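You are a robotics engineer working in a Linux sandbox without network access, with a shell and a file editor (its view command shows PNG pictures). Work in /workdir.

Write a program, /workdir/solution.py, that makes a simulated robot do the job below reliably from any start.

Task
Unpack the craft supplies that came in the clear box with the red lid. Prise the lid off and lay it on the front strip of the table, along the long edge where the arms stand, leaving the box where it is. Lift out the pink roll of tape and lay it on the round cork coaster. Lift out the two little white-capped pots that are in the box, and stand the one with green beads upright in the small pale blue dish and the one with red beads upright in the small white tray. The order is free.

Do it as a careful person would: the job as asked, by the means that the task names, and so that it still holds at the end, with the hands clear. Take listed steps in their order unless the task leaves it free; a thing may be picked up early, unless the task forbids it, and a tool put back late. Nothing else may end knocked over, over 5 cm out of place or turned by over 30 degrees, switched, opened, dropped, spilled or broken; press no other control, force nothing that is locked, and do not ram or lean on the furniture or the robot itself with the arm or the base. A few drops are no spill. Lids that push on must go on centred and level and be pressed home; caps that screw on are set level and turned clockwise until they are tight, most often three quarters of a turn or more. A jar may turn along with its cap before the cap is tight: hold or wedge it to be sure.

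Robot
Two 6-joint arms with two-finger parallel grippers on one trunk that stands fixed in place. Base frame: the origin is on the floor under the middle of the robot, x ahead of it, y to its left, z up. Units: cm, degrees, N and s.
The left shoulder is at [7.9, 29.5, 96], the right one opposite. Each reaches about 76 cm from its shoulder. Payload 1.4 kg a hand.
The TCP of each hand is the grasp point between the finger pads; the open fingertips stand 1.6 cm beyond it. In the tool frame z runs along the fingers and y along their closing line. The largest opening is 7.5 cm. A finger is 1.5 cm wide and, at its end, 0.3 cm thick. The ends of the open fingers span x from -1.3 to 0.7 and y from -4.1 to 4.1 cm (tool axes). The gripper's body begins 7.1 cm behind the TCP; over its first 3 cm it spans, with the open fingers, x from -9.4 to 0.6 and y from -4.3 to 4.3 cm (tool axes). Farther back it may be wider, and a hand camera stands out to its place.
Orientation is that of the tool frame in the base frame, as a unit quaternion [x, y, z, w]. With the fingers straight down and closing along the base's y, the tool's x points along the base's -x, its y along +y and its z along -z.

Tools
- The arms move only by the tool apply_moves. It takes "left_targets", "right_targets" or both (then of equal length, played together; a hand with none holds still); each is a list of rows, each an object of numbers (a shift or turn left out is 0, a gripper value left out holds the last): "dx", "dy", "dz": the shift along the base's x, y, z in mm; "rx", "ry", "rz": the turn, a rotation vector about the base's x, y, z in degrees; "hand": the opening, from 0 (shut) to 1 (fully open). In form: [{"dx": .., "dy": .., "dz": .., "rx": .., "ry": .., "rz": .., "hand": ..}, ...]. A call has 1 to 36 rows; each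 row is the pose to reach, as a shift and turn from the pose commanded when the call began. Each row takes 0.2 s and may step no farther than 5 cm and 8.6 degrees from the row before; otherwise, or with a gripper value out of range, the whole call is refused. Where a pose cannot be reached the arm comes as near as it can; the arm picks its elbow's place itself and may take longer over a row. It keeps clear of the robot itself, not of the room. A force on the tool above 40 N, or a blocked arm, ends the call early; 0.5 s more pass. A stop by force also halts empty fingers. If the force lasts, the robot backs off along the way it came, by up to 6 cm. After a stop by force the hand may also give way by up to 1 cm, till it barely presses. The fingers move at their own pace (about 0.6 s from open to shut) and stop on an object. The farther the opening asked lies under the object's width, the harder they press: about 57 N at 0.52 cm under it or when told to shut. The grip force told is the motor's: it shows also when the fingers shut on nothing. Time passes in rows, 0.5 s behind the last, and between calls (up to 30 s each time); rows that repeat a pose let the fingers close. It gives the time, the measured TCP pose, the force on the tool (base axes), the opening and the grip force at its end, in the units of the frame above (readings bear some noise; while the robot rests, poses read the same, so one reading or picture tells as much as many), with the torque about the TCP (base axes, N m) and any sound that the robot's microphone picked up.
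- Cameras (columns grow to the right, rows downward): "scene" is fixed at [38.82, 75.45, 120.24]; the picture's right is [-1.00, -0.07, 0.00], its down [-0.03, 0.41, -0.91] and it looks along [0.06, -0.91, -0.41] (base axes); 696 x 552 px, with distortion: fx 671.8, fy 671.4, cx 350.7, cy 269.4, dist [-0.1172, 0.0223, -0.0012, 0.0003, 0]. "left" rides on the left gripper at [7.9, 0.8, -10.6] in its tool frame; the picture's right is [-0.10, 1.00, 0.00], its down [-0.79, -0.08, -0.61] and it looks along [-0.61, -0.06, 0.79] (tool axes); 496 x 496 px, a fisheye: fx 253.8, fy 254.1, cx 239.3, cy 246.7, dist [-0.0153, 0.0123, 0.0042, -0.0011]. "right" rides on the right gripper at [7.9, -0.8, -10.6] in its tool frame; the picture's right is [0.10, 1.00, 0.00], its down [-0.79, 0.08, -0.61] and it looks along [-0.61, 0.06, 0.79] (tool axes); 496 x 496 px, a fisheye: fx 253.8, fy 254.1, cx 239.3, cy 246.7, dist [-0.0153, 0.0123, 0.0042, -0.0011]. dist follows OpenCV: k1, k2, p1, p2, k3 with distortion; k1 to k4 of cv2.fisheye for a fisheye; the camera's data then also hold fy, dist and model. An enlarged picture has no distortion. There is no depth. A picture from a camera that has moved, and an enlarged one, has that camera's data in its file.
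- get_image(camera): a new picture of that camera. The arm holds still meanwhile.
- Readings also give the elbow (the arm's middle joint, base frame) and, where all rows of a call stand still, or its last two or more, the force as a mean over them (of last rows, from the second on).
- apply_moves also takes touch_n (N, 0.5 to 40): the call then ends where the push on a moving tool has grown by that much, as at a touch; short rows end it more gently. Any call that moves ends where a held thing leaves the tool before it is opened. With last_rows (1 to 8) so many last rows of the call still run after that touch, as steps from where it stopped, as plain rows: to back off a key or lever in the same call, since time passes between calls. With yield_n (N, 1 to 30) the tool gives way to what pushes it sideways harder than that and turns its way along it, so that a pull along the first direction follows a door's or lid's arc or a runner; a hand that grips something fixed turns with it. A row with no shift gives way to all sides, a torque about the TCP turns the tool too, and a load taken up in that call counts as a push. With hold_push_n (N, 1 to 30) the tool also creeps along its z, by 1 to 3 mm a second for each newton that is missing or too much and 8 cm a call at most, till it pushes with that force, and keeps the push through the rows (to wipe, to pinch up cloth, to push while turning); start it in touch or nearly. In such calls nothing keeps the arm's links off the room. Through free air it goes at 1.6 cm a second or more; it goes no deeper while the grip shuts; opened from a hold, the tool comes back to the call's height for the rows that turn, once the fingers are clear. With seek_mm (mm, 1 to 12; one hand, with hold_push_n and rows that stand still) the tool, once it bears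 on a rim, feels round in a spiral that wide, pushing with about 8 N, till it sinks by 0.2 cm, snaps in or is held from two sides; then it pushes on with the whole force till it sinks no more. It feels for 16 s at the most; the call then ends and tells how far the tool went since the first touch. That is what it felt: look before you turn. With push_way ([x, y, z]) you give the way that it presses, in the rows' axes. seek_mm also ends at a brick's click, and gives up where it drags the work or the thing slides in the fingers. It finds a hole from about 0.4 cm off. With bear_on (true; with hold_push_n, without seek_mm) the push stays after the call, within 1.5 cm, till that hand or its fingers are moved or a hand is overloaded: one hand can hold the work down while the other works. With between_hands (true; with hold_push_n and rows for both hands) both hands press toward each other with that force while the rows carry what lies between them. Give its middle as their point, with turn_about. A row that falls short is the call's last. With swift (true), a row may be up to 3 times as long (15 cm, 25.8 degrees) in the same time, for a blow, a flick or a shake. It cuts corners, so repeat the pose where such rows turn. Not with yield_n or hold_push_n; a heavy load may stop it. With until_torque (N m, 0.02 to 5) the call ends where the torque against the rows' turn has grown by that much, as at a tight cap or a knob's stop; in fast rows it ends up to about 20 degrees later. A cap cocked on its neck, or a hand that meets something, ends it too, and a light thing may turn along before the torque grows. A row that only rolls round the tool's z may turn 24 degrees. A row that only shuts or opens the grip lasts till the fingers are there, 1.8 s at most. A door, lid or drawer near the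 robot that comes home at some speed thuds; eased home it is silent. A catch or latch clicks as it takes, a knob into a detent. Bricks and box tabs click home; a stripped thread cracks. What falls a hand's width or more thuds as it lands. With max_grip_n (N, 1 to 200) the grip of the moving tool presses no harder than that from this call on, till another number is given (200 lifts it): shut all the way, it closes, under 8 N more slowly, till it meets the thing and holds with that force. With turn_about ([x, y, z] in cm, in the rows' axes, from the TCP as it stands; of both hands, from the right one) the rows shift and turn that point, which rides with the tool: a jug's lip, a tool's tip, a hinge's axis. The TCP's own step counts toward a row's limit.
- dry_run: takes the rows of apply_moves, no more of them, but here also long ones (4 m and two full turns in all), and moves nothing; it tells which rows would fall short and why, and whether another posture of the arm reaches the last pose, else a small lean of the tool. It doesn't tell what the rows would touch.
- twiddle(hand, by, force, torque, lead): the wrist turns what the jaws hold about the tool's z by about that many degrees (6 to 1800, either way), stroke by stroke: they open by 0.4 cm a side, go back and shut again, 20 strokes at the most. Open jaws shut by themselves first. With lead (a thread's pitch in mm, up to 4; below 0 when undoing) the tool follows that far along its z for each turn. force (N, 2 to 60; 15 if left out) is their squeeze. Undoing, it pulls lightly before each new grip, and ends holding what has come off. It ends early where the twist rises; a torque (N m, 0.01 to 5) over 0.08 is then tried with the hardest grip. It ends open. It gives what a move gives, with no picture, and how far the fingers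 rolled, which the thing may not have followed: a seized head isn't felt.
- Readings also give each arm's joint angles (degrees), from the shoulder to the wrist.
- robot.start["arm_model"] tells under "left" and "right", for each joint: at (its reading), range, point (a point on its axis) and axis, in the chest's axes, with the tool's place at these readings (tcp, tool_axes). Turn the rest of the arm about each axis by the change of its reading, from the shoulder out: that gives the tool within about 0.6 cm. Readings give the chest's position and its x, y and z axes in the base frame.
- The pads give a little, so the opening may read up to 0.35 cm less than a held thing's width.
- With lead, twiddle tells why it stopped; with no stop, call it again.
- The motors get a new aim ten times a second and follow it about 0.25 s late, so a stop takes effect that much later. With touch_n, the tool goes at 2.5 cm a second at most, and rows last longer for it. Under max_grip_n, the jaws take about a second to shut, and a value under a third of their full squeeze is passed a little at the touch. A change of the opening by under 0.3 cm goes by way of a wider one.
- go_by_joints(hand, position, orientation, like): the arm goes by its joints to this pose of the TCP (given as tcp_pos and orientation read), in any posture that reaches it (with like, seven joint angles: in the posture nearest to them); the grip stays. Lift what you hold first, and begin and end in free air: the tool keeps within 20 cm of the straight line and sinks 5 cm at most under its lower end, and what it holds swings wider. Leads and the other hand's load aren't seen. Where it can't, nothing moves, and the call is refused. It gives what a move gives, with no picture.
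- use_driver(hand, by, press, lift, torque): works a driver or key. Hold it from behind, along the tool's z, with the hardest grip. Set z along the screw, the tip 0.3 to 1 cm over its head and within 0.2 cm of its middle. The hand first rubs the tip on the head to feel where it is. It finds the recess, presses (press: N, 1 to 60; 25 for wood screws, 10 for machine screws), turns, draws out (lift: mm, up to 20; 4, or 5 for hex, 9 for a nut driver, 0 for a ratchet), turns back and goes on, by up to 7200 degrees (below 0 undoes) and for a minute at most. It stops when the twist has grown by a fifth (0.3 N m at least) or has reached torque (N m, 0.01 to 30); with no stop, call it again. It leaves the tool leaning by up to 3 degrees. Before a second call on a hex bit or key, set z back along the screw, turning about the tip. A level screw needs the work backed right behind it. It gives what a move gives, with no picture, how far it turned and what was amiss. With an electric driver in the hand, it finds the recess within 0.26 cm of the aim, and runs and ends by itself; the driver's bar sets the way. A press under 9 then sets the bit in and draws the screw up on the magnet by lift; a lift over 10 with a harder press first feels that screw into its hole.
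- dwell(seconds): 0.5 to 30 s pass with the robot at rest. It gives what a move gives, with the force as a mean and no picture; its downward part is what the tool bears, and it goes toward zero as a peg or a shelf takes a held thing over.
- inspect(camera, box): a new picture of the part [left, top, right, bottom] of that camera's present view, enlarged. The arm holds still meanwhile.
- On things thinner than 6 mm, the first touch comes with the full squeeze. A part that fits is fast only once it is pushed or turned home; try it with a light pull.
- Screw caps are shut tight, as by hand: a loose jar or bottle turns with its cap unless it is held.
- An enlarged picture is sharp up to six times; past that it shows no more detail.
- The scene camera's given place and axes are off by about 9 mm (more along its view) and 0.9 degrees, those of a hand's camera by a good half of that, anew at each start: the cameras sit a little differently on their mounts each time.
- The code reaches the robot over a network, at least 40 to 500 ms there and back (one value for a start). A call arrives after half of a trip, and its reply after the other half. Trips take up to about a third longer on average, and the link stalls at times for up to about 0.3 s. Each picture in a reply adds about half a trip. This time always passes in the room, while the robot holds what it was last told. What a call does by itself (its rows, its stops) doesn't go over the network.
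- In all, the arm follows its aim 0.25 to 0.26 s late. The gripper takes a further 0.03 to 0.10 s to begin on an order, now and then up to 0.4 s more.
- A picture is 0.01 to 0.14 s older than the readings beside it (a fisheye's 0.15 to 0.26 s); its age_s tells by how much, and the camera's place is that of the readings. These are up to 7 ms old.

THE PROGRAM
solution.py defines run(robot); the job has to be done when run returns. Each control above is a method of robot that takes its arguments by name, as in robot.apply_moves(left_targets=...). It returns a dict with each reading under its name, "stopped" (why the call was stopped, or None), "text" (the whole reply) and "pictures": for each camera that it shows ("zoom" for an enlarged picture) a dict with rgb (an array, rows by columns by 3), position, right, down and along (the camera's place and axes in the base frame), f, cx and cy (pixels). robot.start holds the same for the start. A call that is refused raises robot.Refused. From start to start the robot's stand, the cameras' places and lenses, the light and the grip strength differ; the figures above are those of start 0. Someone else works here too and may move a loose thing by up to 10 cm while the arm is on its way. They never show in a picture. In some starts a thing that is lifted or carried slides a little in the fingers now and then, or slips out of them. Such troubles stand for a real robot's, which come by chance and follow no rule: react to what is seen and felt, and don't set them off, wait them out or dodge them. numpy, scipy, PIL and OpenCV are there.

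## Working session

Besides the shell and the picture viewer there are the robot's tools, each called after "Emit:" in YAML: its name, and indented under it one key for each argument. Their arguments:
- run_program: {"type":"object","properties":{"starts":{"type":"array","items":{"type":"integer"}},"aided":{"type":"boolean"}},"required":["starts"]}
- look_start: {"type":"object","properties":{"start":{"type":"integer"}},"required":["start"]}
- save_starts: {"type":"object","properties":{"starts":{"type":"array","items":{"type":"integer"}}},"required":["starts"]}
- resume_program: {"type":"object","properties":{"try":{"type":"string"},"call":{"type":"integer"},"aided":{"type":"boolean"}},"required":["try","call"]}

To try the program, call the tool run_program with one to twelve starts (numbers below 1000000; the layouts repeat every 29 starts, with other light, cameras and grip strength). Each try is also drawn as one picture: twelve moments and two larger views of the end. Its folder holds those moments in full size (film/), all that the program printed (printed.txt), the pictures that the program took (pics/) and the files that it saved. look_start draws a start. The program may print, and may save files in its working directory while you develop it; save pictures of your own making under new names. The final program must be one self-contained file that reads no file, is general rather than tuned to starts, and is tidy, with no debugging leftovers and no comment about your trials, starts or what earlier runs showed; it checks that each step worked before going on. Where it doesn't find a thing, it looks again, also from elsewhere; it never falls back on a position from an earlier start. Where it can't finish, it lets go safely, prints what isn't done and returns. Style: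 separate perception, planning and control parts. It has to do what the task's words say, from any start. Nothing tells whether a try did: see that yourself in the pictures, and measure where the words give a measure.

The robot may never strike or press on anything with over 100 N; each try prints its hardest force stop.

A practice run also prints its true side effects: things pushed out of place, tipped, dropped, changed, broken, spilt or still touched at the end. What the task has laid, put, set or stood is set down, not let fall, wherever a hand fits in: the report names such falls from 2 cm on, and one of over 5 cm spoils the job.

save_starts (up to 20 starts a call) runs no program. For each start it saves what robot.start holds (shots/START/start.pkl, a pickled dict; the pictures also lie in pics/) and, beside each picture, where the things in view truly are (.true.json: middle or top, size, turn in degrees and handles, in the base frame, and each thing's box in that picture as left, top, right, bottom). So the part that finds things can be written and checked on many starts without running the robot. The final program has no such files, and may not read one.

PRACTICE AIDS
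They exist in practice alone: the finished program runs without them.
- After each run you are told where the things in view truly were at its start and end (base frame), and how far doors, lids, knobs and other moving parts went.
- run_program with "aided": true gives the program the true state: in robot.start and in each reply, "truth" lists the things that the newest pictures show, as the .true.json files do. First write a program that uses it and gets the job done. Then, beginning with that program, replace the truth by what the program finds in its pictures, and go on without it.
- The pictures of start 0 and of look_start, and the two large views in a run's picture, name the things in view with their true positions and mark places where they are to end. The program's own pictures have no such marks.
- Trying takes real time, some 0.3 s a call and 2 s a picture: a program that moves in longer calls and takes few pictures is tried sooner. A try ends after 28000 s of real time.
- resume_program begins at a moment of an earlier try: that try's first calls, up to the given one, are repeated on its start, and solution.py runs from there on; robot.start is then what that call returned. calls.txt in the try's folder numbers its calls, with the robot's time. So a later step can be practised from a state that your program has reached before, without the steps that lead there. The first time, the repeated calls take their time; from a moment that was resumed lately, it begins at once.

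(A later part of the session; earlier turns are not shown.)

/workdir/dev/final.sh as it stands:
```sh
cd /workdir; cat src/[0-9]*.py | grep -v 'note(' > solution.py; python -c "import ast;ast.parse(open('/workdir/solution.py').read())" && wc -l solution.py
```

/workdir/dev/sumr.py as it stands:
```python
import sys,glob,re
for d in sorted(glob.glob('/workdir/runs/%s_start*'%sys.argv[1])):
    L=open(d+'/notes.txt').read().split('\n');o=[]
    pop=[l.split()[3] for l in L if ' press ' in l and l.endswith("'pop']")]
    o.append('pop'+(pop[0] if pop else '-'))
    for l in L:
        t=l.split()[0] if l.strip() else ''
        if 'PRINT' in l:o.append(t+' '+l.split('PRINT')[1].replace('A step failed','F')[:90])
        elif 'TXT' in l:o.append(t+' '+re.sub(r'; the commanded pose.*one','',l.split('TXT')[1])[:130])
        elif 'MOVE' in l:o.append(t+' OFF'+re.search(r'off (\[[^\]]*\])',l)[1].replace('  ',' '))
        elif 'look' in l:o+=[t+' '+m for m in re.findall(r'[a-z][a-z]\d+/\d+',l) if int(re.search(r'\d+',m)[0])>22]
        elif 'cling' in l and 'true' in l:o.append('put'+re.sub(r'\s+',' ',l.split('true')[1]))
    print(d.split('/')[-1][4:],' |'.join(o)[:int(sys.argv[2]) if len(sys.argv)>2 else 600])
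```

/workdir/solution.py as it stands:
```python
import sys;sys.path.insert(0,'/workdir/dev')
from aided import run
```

Emit:
run_program:
  starts: [129,130,133,134,135,136,137,138,139]
  aided: true

```text
start 129: the program ran to its end; ended at 316 s after 176 calls; force stops 0; side effects: none; picture: runs/049_start129/film.png
truly, at the start (base frame, cm): food box middle [36.0, -3.0, 77.0], turned 0.0 degrees; roll of washi tape middle [31.5, -3.0, 75.1], turned -90.0 degrees; round cork coaster middle [48.0, -15.0, 74.2], turned -90.0 degrees; pot of green drills middle [36.2, -3.0, 76.6], turned -90.0 degrees; small glazed dish middle [50.2, -2.8, 74.8], turned -90.0 degrees; pot of red drills middle [40.8, -3.0, 76.6], turned -90.0 degrees; white drill tray middle [52.0, 8.5, 74.5], turned -96.0 degrees; lid middle [36.0, -3.0, 79.9], turned 0.0 degrees; blue drill pen middle [48.5, -35.0, 74.6], turned -102.0 degrees; pink drill pen middle [47.0, 7.5, 74.6], turned -87.0 degrees; multi-placer of the blue drill pen middle [47.2, -40.9, 74.4], turned -102.0 degrees; lid of the clear wax pot middle [49.8, 19.0, 75.4], turned -90.0 degrees; multi-placer of the pink drill pen middle [47.3, 1.5, 74.4], turned -87.0 degrees; piece of pink wax middle [49.8, 19.0, 74.8], turned -40.0 degrees; clear wax pot middle [49.8, 19.0, 74.7], turned -90.0 degrees; lid of the clear wax pot middle [51.5, 23.5, 75.4], turned -90.0 degrees
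truly, at the end (base frame, cm): food box middle [36.2, -3.3, 77.0], turned 1.0 degrees; roll of washi tape middle [47.9, -14.9, 75.2], turned -157.0 degrees; round cork coaster middle [48.2, -15.0, 74.2], turned -90.0 degrees; pot of green drills middle [50.4, -3.0, 76.6], turned -101.0 degrees; small glazed dish middle [50.2, -2.8, 74.8], turned -90.0 degrees; pot of red drills middle [51.9, 8.4, 76.5], turned -99.0 degrees; white drill tray middle [52.0, 8.5, 74.5], turned -96.0 degrees; lid middle [26.7, -22.2, 75.3], turned 89.0 degrees; blue drill pen middle [48.5, -35.0, 74.6], turned -102.0 degrees; lid of the clear wax pot middle [51.5, 23.5, 75.4], turned -90.0 degrees; lid of the clear wax pot middle [49.8, 19.0, 75.4], turned -90.0 degrees; piece of pink wax middle [51.5, 23.5, 74.8], turned -65.0 degrees; clear wax pot middle [51.5, 23.5, 74.7], turned -90.0 degrees; piece of pink wax middle [49.8, 19.0, 74.8], turned -40.0 degrees; clear wax pot middle [49.8, 19.0, 74.7], turned -90.0 degrees; cream drawstring pouch middle [54.8, 32.8, 75.3]
truly, parts that move: upper arm of the tweezers turns from 0 (shut) to 3 (open) degrees: -0 at the start, -0 to -0 on the way, -0 at the end
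All is done.

start 130: the program ran to its end; ended at 344 s after 165 calls; force stops 0; side effects: none; picture: runs/049_start130/film.png
truly, at the start (base frame, cm): food box middle [46.0, 2.0, 77.0], turned 0.0 degrees; roll of washi tape middle [41.5, 2.0, 75.1], turned -90.0 degrees; round cork coaster middle [58.0, -10.0, 74.2], turned -90.0 degrees; pot of green drills middle [46.2, 2.0, 76.6], turned -90.0 degrees; small glazed dish middle [60.2, 2.2, 74.8], turned -90.0 degrees; pot of red drills middle [50.8, 2.0, 76.6], turned -90.0 degrees; white drill tray middle [62.0, 13.5, 74.5], turned -96.0 degrees; lid middle [46.0, 2.0, 79.9], turned 0.0 degrees; pink drill pen middle [57.0, 12.5, 74.6], turned -87.0 degrees; lid of the clear wax pot middle [59.8, 24.0, 75.4], turned -90.0 degrees; piece of pink wax middle [59.8, 24.0, 74.8], turned -40.0 degrees; clear wax pot middle [59.8, 24.0, 74.7], turned -90.0 degrees; lid of the clear wax pot middle [61.5, 28.5, 75.4], turned -90.0 degrees; piece of pink wax middle [61.5, 28.5, 74.8], turned -65.0 degrees; clear wax pot middle [61.5, 28.5, 74.7], turned -90.0 degrees; cream drawstring pouch middle [64.8, 37.8, 75.3]
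truly, at the end (base frame, cm): food box middle [46.0, 1.8, 77.0], turned 0.0 degrees; roll of washi tape middle [57.7, -10.0, 75.2], turned -165.0 degrees; round cork coaster middle [58.0, -10.0, 74.2], turned -90.0 degrees; pot of green drills middle [60.5, 2.3, 76.6], turned -115.0 degrees; small glazed dish middle [60.2, 2.2, 74.8], turned -90.0 degrees; pot of red drills middle [62.4, 13.4, 76.5], turned -105.0 degrees; white drill tray middle [62.1, 13.5, 74.5], turned -96.0 degrees; lid middle [36.9, 21.2, 75.3], turned -89.0 degrees; multi-placer of the blue drill pen middle [57.2, -35.9, 74.4], turned -102.0 degrees; blue drill pen middle [58.5, -30.0, 74.6], turned -102.0 degrees; red flat-backed gem middle [58.7, -39.3, 74.4], turned -90.0 degrees; lid of the clear wax pot middle [59.8, 24.0, 75.4], turned -90.0 degrees; piece of pink wax middle [59.8, 24.0, 74.8], turned -40.0 degrees; blue flat-backed gem middle [59.1, -42.0, 74.4], turned -90.0 degrees; clear wax pot middle [59.8, 24.0, 74.7], turned -90.0 degrees; lid of the clear wax pot middle [61.5, 28.5, 75.4], turned -90.0 degrees
truly, parts that move: upper arm of the tweezers turns from 0 (shut) to 3 (open) degrees: -0 at the start, -0 to -0 on the way, -0 at the end
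All is done.

start 133: the program ran to its end; ended at 298 s after 162 calls; force stops 0; side effects: none; picture: runs/049_start133/film.png
truly, at the start (base frame, cm): food box middle [41.0, 2.0, 77.0], turned 0.0 degrees; roll of washi tape middle [36.5, 2.0, 75.1], turned -90.0 degrees; round cork coaster middle [53.0, -10.0, 74.2], turned -90.0 degrees; pot of green drills middle [41.2, 2.0, 76.6], turned -90.0 degrees; small glazed dish middle [55.2, 2.2, 74.8], turned -90.0 degrees; pot of red drills middle [45.8, 2.0, 76.6], turned -90.0 degrees; white drill tray middle [57.0, 13.5, 74.5], turned -96.0 degrees; lid middle [41.0, 2.0, 79.9], turned 0.0 degrees; pink drill pen middle [52.0, 12.5, 74.6], turned -87.0 degrees; lid of the clear wax pot middle [54.8, 24.0, 75.4], turned -90.0 degrees; piece of pink wax middle [54.8, 24.0, 74.8], turned -40.0 degrees; clear wax pot middle [54.8, 24.0, 74.7], turned -90.0 degrees; multi-placer of the pink drill pen middle [52.3, 6.5, 74.4], turned -87.0 degrees; lid of the clear wax pot middle [56.5, 28.5, 75.4], turned -90.0 degrees; piece of pink wax middle [56.5, 28.5, 74.8], turned -65.0 degrees; clear wax pot middle [56.5, 28.5, 74.7], turned -90.0 degrees
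truly, at the end (base frame, cm): food box middle [41.0, 1.8, 77.0], turned 0.0 degrees; roll of washi tape middle [53.0, -10.2, 75.2], turned -151.0 degrees; round cork coaster middle [53.1, -10.2, 74.2], turned -90.0 degrees; pot of green drills middle [55.4, 2.2, 76.6], turned -108.0 degrees; small glazed dish middle [55.2, 2.2, 74.8], turned -90.0 degrees; pot of red drills middle [57.0, 13.6, 76.5], turned -121.0 degrees; white drill tray middle [57.0, 13.5, 74.5], turned -96.0 degrees; lid middle [31.6, 21.0, 75.3], turned -90.0 degrees; multi-placer of the blue drill pen middle [52.2, -35.9, 74.4], turned -102.0 degrees; blue drill pen middle [53.5, -30.0, 74.6], turned -102.0 degrees; lid of the clear wax pot middle [54.8, 24.0, 75.4], turned -90.0 degrees; blue flat-backed gem middle [54.1, -42.0, 74.4], turned -90.0 degrees; piece of pink wax middle [54.8, 24.0, 74.8], turned -40.0 degrees; clear wax pot middle [54.8, 24.0, 74.7], turned -90.0 degrees; lid of the clear wax pot middle [56.5, 28.5, 75.4], turned -90.0 degrees; piece of pink wax middle [56.5, 28.5, 74.8], turned -65.0 degrees
truly, parts that move: upper arm of the tweezers turns from 0 (shut) to 3 (open) degrees: -0 at the start, -0 to -0 on the way, -0 at the end
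All is done.

start 134: the program ran to its end; ended at 325 s after 176 calls; force stops 0; side effects: none; picture: runs/049_start134/film.png
truly, at the start (base frame, cm): food box middle [46.0, 7.0, 77.0], turned 0.0 degrees; roll of washi tape middle [41.5, 7.0, 75.1], turned -90.0 degrees; round cork coaster middle [58.0, -5.0, 74.2], turned -90.0 degrees; pot of green drills middle [46.2, 7.0, 76.6], turned -90.0 degrees; small glazed dish middle [60.2, 7.2, 74.8], turned -90.0 degrees; pot of red drills middle [50.8, 7.0, 76.6], turned -90.0 degrees; white drill tray middle [62.0, 18.5, 74.5], turned -96.0 degrees; lid middle [46.0, 7.0, 79.9], turned 0.0 degrees; blue drill pen middle [58.5, -25.0, 74.6], turned -102.0 degrees; pink drill pen middle [57.0, 17.5, 74.6], turned -87.0 degrees; multi-placer of the blue drill pen middle [57.2, -30.9, 74.4], turned -102.0 degrees; lid of the clear wax pot middle [59.8, 29.0, 75.4], turned -90.0 degrees; red flat-backed gem middle [58.7, -34.3, 74.4], turned -90.0 degrees; piece of pink wax middle [59.8, 29.0, 74.8], turned -40.0 degrees; clear wax pot middle [59.8, 29.0, 74.7], turned -90.0 degrees; green flat-backed gem middle [60.6, -34.6, 74.4], turned -90.0 degrees
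truly, at the end (base frame, cm): food box middle [46.3, 6.6, 77.0], turned -1.0 degrees; roll of washi tape middle [57.9, -5.3, 75.2], turned -161.0 degrees; round cork coaster middle [58.0, -5.0, 74.2], turned -90.0 degrees; pot of green drills middle [60.3, 7.4, 76.6], turned -113.0 degrees; small glazed dish middle [60.2, 7.2, 74.8], turned -90.0 degrees; pot of red drills middle [62.3, 18.5, 76.5], turned -90.0 degrees; white drill tray middle [62.0, 18.5, 74.5], turned -96.0 degrees; lid middle [36.5, 26.1, 75.3], turned -90.0 degrees; multi-placer of the blue drill pen middle [57.2, -30.9, 74.4], turned -102.0 degrees; lid of the clear wax pot middle [59.8, 29.0, 75.4], turned -90.0 degrees; red flat-backed gem middle [58.7, -34.3, 74.4], turned -90.0 degrees; piece of pink wax middle [59.8, 29.0, 74.8], turned -40.0 degrees; clear wax pot middle [59.8, 29.0, 74.7], turned -90.0 degrees; blue flat-backed gem middle [59.1, -37.0, 74.4], turned -90.0 degrees; pink drill pen middle [57.0, 17.5, 74.6], turned -87.0 degrees; blue drill pen middle [58.5, -25.0, 74.6], turned -102.0 degrees
truly, parts that move: upper arm of the tweezers turns from 0 (shut) to 3 (open) degrees: -0 at the start, -0 to -0 on the way, -0 at the end
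All is done.

start 135: the program ran to its end; ended at 291 s after 167 calls; force stops 0; side effects: none; picture: runs/049_start135/film.png
truly, at the start (base frame, cm): food box middle [36.0, -3.0, 77.0], turned 0.0 degrees; roll of washi tape middle [31.5, -3.0, 75.1], turned -90.0 degrees; round cork coaster middle [48.0, -15.0, 74.2], turned -90.0 degrees; pot of green drills middle [36.2, -3.0, 76.6], turned -90.0 degrees; small glazed dish middle [50.2, -2.8, 74.8], turned -90.0 degrees; pot of red drills middle [40.8, -3.0, 76.6], turned -90.0 degrees; white drill tray middle [52.0, 8.5, 74.5], turned -96.0 degrees; lid middle [36.0, -3.0, 79.9], turned 0.0 degrees; pink drill pen middle [47.0, 7.5, 74.6], turned -87.0 degrees; lid of the clear wax pot middle [49.8, 19.0, 75.4], turned -90.0 degrees; piece of pink wax middle [49.8, 19.0, 74.8], turned -40.0 degrees; clear wax pot middle [49.8, 19.0, 74.7], turned -90.0 degrees; lid of the clear wax pot middle [51.5, 23.5, 75.4], turned -90.0 degrees; piece of pink wax middle [51.5, 23.5, 74.8], turned -65.0 degrees; clear wax pot middle [51.5, 23.5, 74.7], turned -90.0 degrees; blue drill pen middle [48.5, -35.0, 74.6], turned -102.0 degrees
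truly, at the end (base frame, cm): food box middle [36.0, -3.1, 77.0], turned 0.0 degrees; roll of washi tape middle [47.9, -15.1, 75.2], turned -157.0 degrees; round cork coaster middle [48.1, -15.0, 74.2], turned -90.0 degrees; pot of green drills middle [50.2, -2.9, 76.6], turned -114.0 degrees; small glazed dish middle [50.2, -2.8, 74.8], turned -90.0 degrees; pot of red drills middle [51.9, 8.6, 76.5], turned -112.0 degrees; white drill tray middle [52.0, 8.5, 74.5], turned -96.0 degrees; lid middle [26.1, -22.1, 75.3], turned 88.0 degrees; blue drill pen middle [48.5, -35.0, 74.6], turned -102.0 degrees; lid of the clear wax pot middle [51.5, 23.5, 75.4], turned -90.0 degrees; lid of the clear wax pot middle [49.8, 19.0, 75.4], turned -90.0 degrees; piece of pink wax middle [51.5, 23.5, 74.8], turned -65.0 degrees; clear wax pot middle [51.5, 23.5, 74.7], turned -90.0 degrees; piece of pink wax middle [49.8, 19.0, 74.8], turned -40.0 degrees; clear wax pot middle [49.8, 19.0, 74.7], turned -90.0 degrees; cream drawstring pouch middle [54.8, 32.8, 75.3]
truly, parts that move: upper arm of the tweezers turns from 0 (shut) to 3 (open) degrees: -0 at the start, -0 to -0 on the way, -0 at the end
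All is done.

start 136: the program ran to its end; ended at 298 s after 168 calls; force stops 0; side effects: none; picture: runs/049_start136/film.png
truly, at the start (base frame, cm): food box middle [46.0, 2.0, 77.0], turned 0.0 degrees; roll of washi tape middle [41.5, 2.0, 75.1], turned -90.0 degrees; round cork coaster middle [58.0, -10.0, 74.2], turned -90.0 degrees; pot of green drills middle [46.2, 2.0, 76.6], turned -90.0 degrees; small glazed dish middle [60.2, 2.2, 74.8], turned -90.0 degrees; pot of red drills middle [50.8, 2.0, 76.6], turned -90.0 degrees; white drill tray middle [62.0, 13.5, 74.5], turned -96.0 degrees; lid middle [46.0, 2.0, 79.9], turned 0.0 degrees; pink drill pen middle [57.0, 12.5, 74.6], turned -87.0 degrees; blue drill pen middle [58.5, -30.0, 74.6], turned -102.0 degrees; lid of the clear wax pot middle [59.8, 24.0, 75.4], turned -90.0 degrees; piece of pink wax middle [59.8, 24.0, 74.8], turned -40.0 degrees; clear wax pot middle [59.8, 24.0, 74.7], turned -90.0 degrees; lid of the clear wax pot middle [61.5, 28.5, 75.4], turned -90.0 degrees; piece of pink wax middle [61.5, 28.5, 74.8], turned -65.0 degrees; clear wax pot middle [61.5, 28.5, 74.7], turned -90.0 degrees
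truly, at the end (base frame, cm): food box middle [46.2, 1.5, 77.0], turned -1.0 degrees; roll of washi tape middle [57.8, -10.6, 75.2], turned -157.0 degrees; round cork coaster middle [58.1, -10.1, 74.2], turned -90.0 degrees; pot of green drills middle [60.3, 2.3, 76.6], turned -116.0 degrees; small glazed dish middle [60.2, 2.2, 74.8], turned -90.0 degrees; pot of red drills middle [61.8, 13.5, 76.5], turned -121.0 degrees; white drill tray middle [62.0, 13.5, 74.5], turned -96.0 degrees; lid middle [36.7, 20.9, 75.3], turned -90.0 degrees; multi-placer of the blue drill pen middle [57.2, -35.9, 74.4], turned -102.0 degrees; blue drill pen middle [58.5, -30.0, 74.6], turned -102.0 degrees; lid of the clear wax pot middle [59.8, 24.0, 75.4], turned -90.0 degrees; piece of pink wax middle [59.8, 24.0, 74.8], turned -40.0 degrees; blue flat-backed gem middle [59.1, -42.0, 74.4], turned -90.0 degrees; clear wax pot middle [59.8, 24.0, 74.7], turned -90.0 degrees; lid of the clear wax pot middle [61.5, 28.5, 75.4], turned -90.0 degrees; piece of pink wax middle [61.5, 28.5, 74.8], turned -65.0 degrees
truly, parts that move: upper arm of the tweezers turns from 0 (shut) to 3 (open) degrees: -0 at the start, -0 to -0 on the way, -0 at the end
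All is done.

start 137: the program ran to its end; ended at 296 s after 175 calls; force stops 0; side effects: none; picture: runs/049_start137/film.png
truly, at the start (base frame, cm): food box middle [41.0, -3.0, 77.0], turned 0.0 degrees; roll of washi tape middle [36.5, -3.0, 75.1], turned -90.0 degrees; round cork coaster middle [53.0, -15.0, 74.2], turned -90.0 degrees; pot of green drills middle [41.2, -3.0, 76.6], turned -90.0 degrees; small glazed dish middle [55.2, -2.8, 74.8], turned -90.0 degrees; pot of red drills middle [45.8, -3.0, 76.6], turned -90.0 degrees; white drill tray middle [57.0, 8.5, 74.5], turned -96.0 degrees; lid middle [41.0, -3.0, 79.9], turned 0.0 degrees; blue drill pen middle [53.5, -35.0, 74.6], turned -102.0 degrees; multi-placer of the pink drill pen middle [52.3, 1.5, 74.4], turned -87.0 degrees; multi-placer of the blue drill pen middle [52.2, -40.9, 74.4], turned -102.0 degrees; pink drill pen middle [52.0, 7.5, 74.6], turned -87.0 degrees; lid of the clear wax pot middle [54.8, 19.0, 75.4], turned -90.0 degrees; piece of pink wax middle [54.8, 19.0, 74.8], turned -40.0 degrees; clear wax pot middle [54.8, 19.0, 74.7], turned -90.0 degrees; green drill tray middle [55.0, -47.0, 74.5], turned -82.0 degrees
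truly, at the end (base frame, cm): food box middle [40.9, -3.1, 77.0], turned -1.0 degrees; roll of washi tape middle [53.2, -15.1, 75.2], turned -165.0 degrees; round cork coaster middle [53.1, -15.0, 74.2], turned -89.0 degrees; pot of green drills middle [55.1, -3.1, 76.6], turned -132.0 degrees; small glazed dish middle [55.2, -2.8, 74.8], turned -90.0 degrees; pot of red drills middle [56.9, 8.5, 76.5], turned -112.0 degrees; white drill tray middle [57.0, 8.5, 74.5], turned -96.0 degrees; lid middle [31.5, -22.6, 75.3], turned 89.0 degrees; blue drill pen middle [53.5, -35.0, 74.6], turned -102.0 degrees; lid of the clear wax pot middle [56.5, 23.5, 75.4], turned -90.0 degrees; lid of the clear wax pot middle [54.8, 19.0, 75.4], turned -90.0 degrees; piece of pink wax middle [56.5, 23.5, 74.8], turned -65.0 degrees; piece of pink wax middle [54.8, 19.0, 74.8], turned -40.0 degrees; clear wax pot middle [56.5, 23.5, 74.7], turned -90.0 degrees; clear wax pot middle [54.8, 19.0, 74.7], turned -90.0 degrees; cream drawstring pouch middle [59.8, 32.8, 75.3]
truly, parts that move: upper arm of the tweezers turns from 0 (shut) to 3 (open) degrees: -0 at the start, -0 to -0 on the way, -0 at the end
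All is done.

start 138: the program ran to its end; ended at 270 s after 167 calls; force stops 0; side effects: none; picture: runs/049_start138/film.png
truly, at the start (base frame, cm): food box middle [36.0, 2.0, 77.0], turned 0.0 degrees; roll of washi tape middle [31.5, 2.0, 75.1], turned -90.0 degrees; round cork coaster middle [48.0, -10.0, 74.2], turned -90.0 degrees; pot of green drills middle [36.2, 2.0, 76.6], turned -90.0 degrees; small glazed dish middle [50.2, 2.2, 74.8], turned -90.0 degrees; pot of red drills middle [40.8, 2.0, 76.6], turned -90.0 degrees; white drill tray middle [52.0, 13.5, 74.5], turned -96.0 degrees; lid middle [36.0, 2.0, 79.9], turned 0.0 degrees; blue drill pen middle [48.5, -30.0, 74.6], turned -102.0 degrees; multi-placer of the blue drill pen middle [47.2, -35.9, 74.4], turned -102.0 degrees; pink drill pen middle [47.0, 12.5, 74.6], turned -87.0 degrees; lid of the clear wax pot middle [49.8, 24.0, 75.4], turned -90.0 degrees; piece of pink wax middle [49.8, 24.0, 74.8], turned -40.0 degrees; clear wax pot middle [49.8, 24.0, 74.7], turned -90.0 degrees; green drill tray middle [50.0, -42.0, 74.5], turned -82.0 degrees; lid of the clear wax pot middle [51.5, 28.5, 75.4], turned -90.0 degrees
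truly, at the end (base frame, cm): food box middle [36.0, 1.9, 77.0], turned 0.0 degrees; roll of washi tape middle [48.1, -9.7, 75.2], turned -165.0 degrees; round cork coaster middle [48.0, -9.7, 74.2], turned -90.0 degrees; pot of green drills middle [50.2, 2.3, 76.6], turned -65.0 degrees; small glazed dish middle [50.2, 2.2, 74.8], turned -90.0 degrees; pot of red drills middle [51.8, 13.7, 76.5], turned -106.0 degrees; white drill tray middle [52.0, 13.5, 74.5], turned -96.0 degrees; lid middle [26.5, 21.5, 75.3], turned -89.0 degrees; multi-placer of the blue drill pen middle [47.2, -35.9, 74.4], turned -102.0 degrees; blue drill pen middle [48.5, -30.0, 74.6], turned -102.0 degrees; lid of the clear wax pot middle [49.8, 24.0, 75.4], turned -90.0 degrees; lid of the clear wax pot middle [51.5, 28.5, 75.4], turned -90.0 degrees; piece of pink wax middle [49.8, 24.0, 74.8], turned -40.0 degrees; clear wax pot middle [49.8, 24.0, 74.7], turned -90.0 degrees; piece of pink wax middle [51.5, 28.5, 74.8], turned -65.0 degrees; clear wax pot middle [51.5, 28.5, 74.7], turned -90.0 degrees
truly, parts that move: upper arm of the tweezers turns from 0 (shut) to 3 (open) degrees: -0 at the start, -0 to -0 on the way, -0 at the end
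All is done.

start 139: the program ran to its end; ended at 292 s after 169 calls; force stops 0; side effects: none; picture: runs/049_start139/film.png
truly, at the start (base frame, cm): food box middle [41.0, 2.0, 77.0], turned 0.0 degrees; roll of washi tape middle [36.5, 2.0, 75.1], turned -90.0 degrees; round cork coaster middle [53.0, -10.0, 74.2], turned -90.0 degrees; pot of green drills middle [41.2, 2.0, 76.6], turned -90.0 degrees; small glazed dish middle [55.2, 2.2, 74.8], turned -90.0 degrees; pot of red drills middle [45.8, 2.0, 76.6], turned -90.0 degrees; white drill tray middle [57.0, 13.5, 74.5], turned -96.0 degrees; lid middle [41.0, 2.0, 79.9], turned 0.0 degrees; multi-placer of the pink drill pen middle [52.3, 6.5, 74.4], turned -87.0 degrees; pink drill pen middle [52.0, 12.5, 74.6], turned -87.0 degrees; blue drill pen middle [53.5, -30.0, 74.6], turned -102.0 degrees; lid of the clear wax pot middle [54.8, 24.0, 75.4], turned -90.0 degrees; piece of pink wax middle [54.8, 24.0, 74.8], turned -40.0 degrees; clear wax pot middle [54.8, 24.0, 74.7], turned -90.0 degrees; multi-placer of the blue drill pen middle [52.2, -35.9, 74.4], turned -102.0 degrees; lid of the clear wax pot middle [56.5, 28.5, 75.4], turned -90.0 degrees
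truly, at the end (base frame, cm): food box middle [41.2, 1.7, 77.0], turned 0.0 degrees; roll of washi tape middle [53.0, -10.2, 75.2], turned -159.0 degrees; round cork coaster middle [53.1, -10.0, 74.2], turned -89.0 degrees; pot of green drills middle [55.1, 2.3, 76.6], turned -108.0 degrees; small glazed dish middle [55.2, 2.2, 74.8], turned -90.0 degrees; pot of red drills middle [56.9, 13.7, 76.5], turned -106.0 degrees; white drill tray middle [57.0, 13.5, 74.5], turned -96.0 degrees; lid middle [31.2, 21.0, 75.3], turned -89.0 degrees; multi-placer of the blue drill pen middle [52.2, -35.9, 74.4], turned -102.0 degrees; blue drill pen middle [53.5, -30.0, 74.6], turned -102.0 degrees; lid of the clear wax pot middle [54.8, 24.0, 75.4], turned -90.0 degrees; piece of pink wax middle [54.8, 24.0, 74.8], turned -40.0 degrees; clear wax pot middle [54.8, 24.0, 74.7], turned -90.0 degrees; lid of the clear wax pot middle [56.5, 28.5, 75.4], turned -90.0 degrees; piece of pink wax middle [56.5, 28.5, 74.8], turned -65.0 degrees; clear wax pot middle [56.5, 28.5, 74.7], turned -90.0 degrees
truly, parts that move: upper arm of the tweezers turns from 0 (shut) to 3 (open) degrees: -0 at the start, -0 to -0 on the way, -0 at the end
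All is done.
```

```bash
cd /workdir && python dev/sumr.py 049 300; grep -h " press 10" runs/049*/notes.txt | cut -c1-100 | head -18; sh dev/final.sh; cp solution.py dev/final_050.py
```

```text
start129 pop10.00 |put [ 0.2 -0.2] 74.40 0 |put [-0.1 -0.1] 74.30 0 |put [-0.3 0.1] 74.50 0 |316s  All is done.
start130 pop18 |put [0.3 0.1] 74.40 0 |put [ 0.3 -0.1] 74.30 0 |put [-0.3 0. ] 74.50 0 |343s  All is done.
start133 pop18 |put [0.2 0. ] 74.40 0 |put [0. 0.1] 74.30 0 |put [-0.1 0. ] 74.50 0 |298s  All is done.
start134 pop18 |put [0.1 0.2] 74.40 0 |put [0.3 0. ] 74.30 0 |put [-0.1 -0.3] 74.50 0 |325s  All is done.
start135 pop10.00 |put [ 0. -0.1] 74.40 0 |put [-0.1 0.1] 74.30 0 |put [-0.2 -0.1] 74.50 0 |291s  All is done.
start136 pop26 |put [0.1 0.1] 74.40 0 |put [-0.2 0. ] 74.30 0 |260s co23/19 |put [-0.3 -0.5] 74.50 0 |298s  All is done.
start137 pop34 |put [-0.1 0. ] 74.30 0 |put [-0.1 -0.3] 74.40 0 |put [ 0.1 -0.1] 74.50 0 |296s  All is done.
start138 pop18 |put [-0.2 0.2] 74.30 0 |put [0. 0.1] 74.40 0 |put [0.1 0. ] 74.50 0 |270s  All is done.
start139 pop10.00 |put [-0.1 0.1] 74.40 0 |put [-0.1 0.2] 74.30 0 |256s co23/18 |put [-0.1 -0.2] 74.50 0 |292s  All is done.
 25s v5 press 10.00 None [-0.03  4.32 -0.68  0.1  -4.23 -0.5 ] []
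 27s v5 press 10.00 None [-0.45  4.08 -0.9  -0.45 -4.05 -0.84] ['pop']
 27s v5 press 10.00 None [-0.08  4.22 -0.96 -0.01 -4.16 -0.9 ] []
 29s v5 press 10.00 None [-0.34  3.95 -0.9  -0.28 -3.77 -0.89] []
 26s v5 press 10.00 None [ 0.11  4.21 -0.27 -0.04 -4.22 -0.81] []
 28s v5 press 10.00 None [-0.22  4.   -0.8  -0.3  -3.99 -0.92] []
 28s v5 press 10.00 None [-0.22  4.28 -0.8  -0.27 -4.24 -0.85] []
 30s v5 press 10.00 None [-0.17  3.82 -0.8  -0.42 -3.84 -0.91] []
 22s v5 press 10.00 None [-0.04  4.36 -0.68  0.11 -4.2  -0.59] ['pop']
 24s v5 press 10.00 None [-0.3   4.07 -0.72 -0.24 -3.94 -0.77] ['pop']
 23s v5 press 10.00 None [ 0.1   4.26 -1.16  0.17 -4.21 -0.43] []
 25s v5 press 10.00 None [-0.24  3.78 -1.17 -0.39 -4.04 -1.07] []
 24s v5 press 10.00 None [-0.01  4.31 -0.95  0.07 -4.28 -0.68] []
 26s v5 press 10.00 None [-0.46  3.96 -1.01 -0.29 -3.94 -1.08] []
 24s v5 press 10.00 None [ 0.13  4.24 -0.65  0.1  -4.34 -0.53] []
 26s v5 press 10.00 None [-0.4   4.01 -0.89 -0.36 -4.09 -0.65] []
 22s v5 press 10.00 None [ 0.11  4.28 -0.72  0.19 -4.27 -0.58] ['pop']
 24s v5 press 10.00 None [-0.49  4.01 -0.85 -0.36 -3.93 -0.71] ['pop']
1725 solution.py
```

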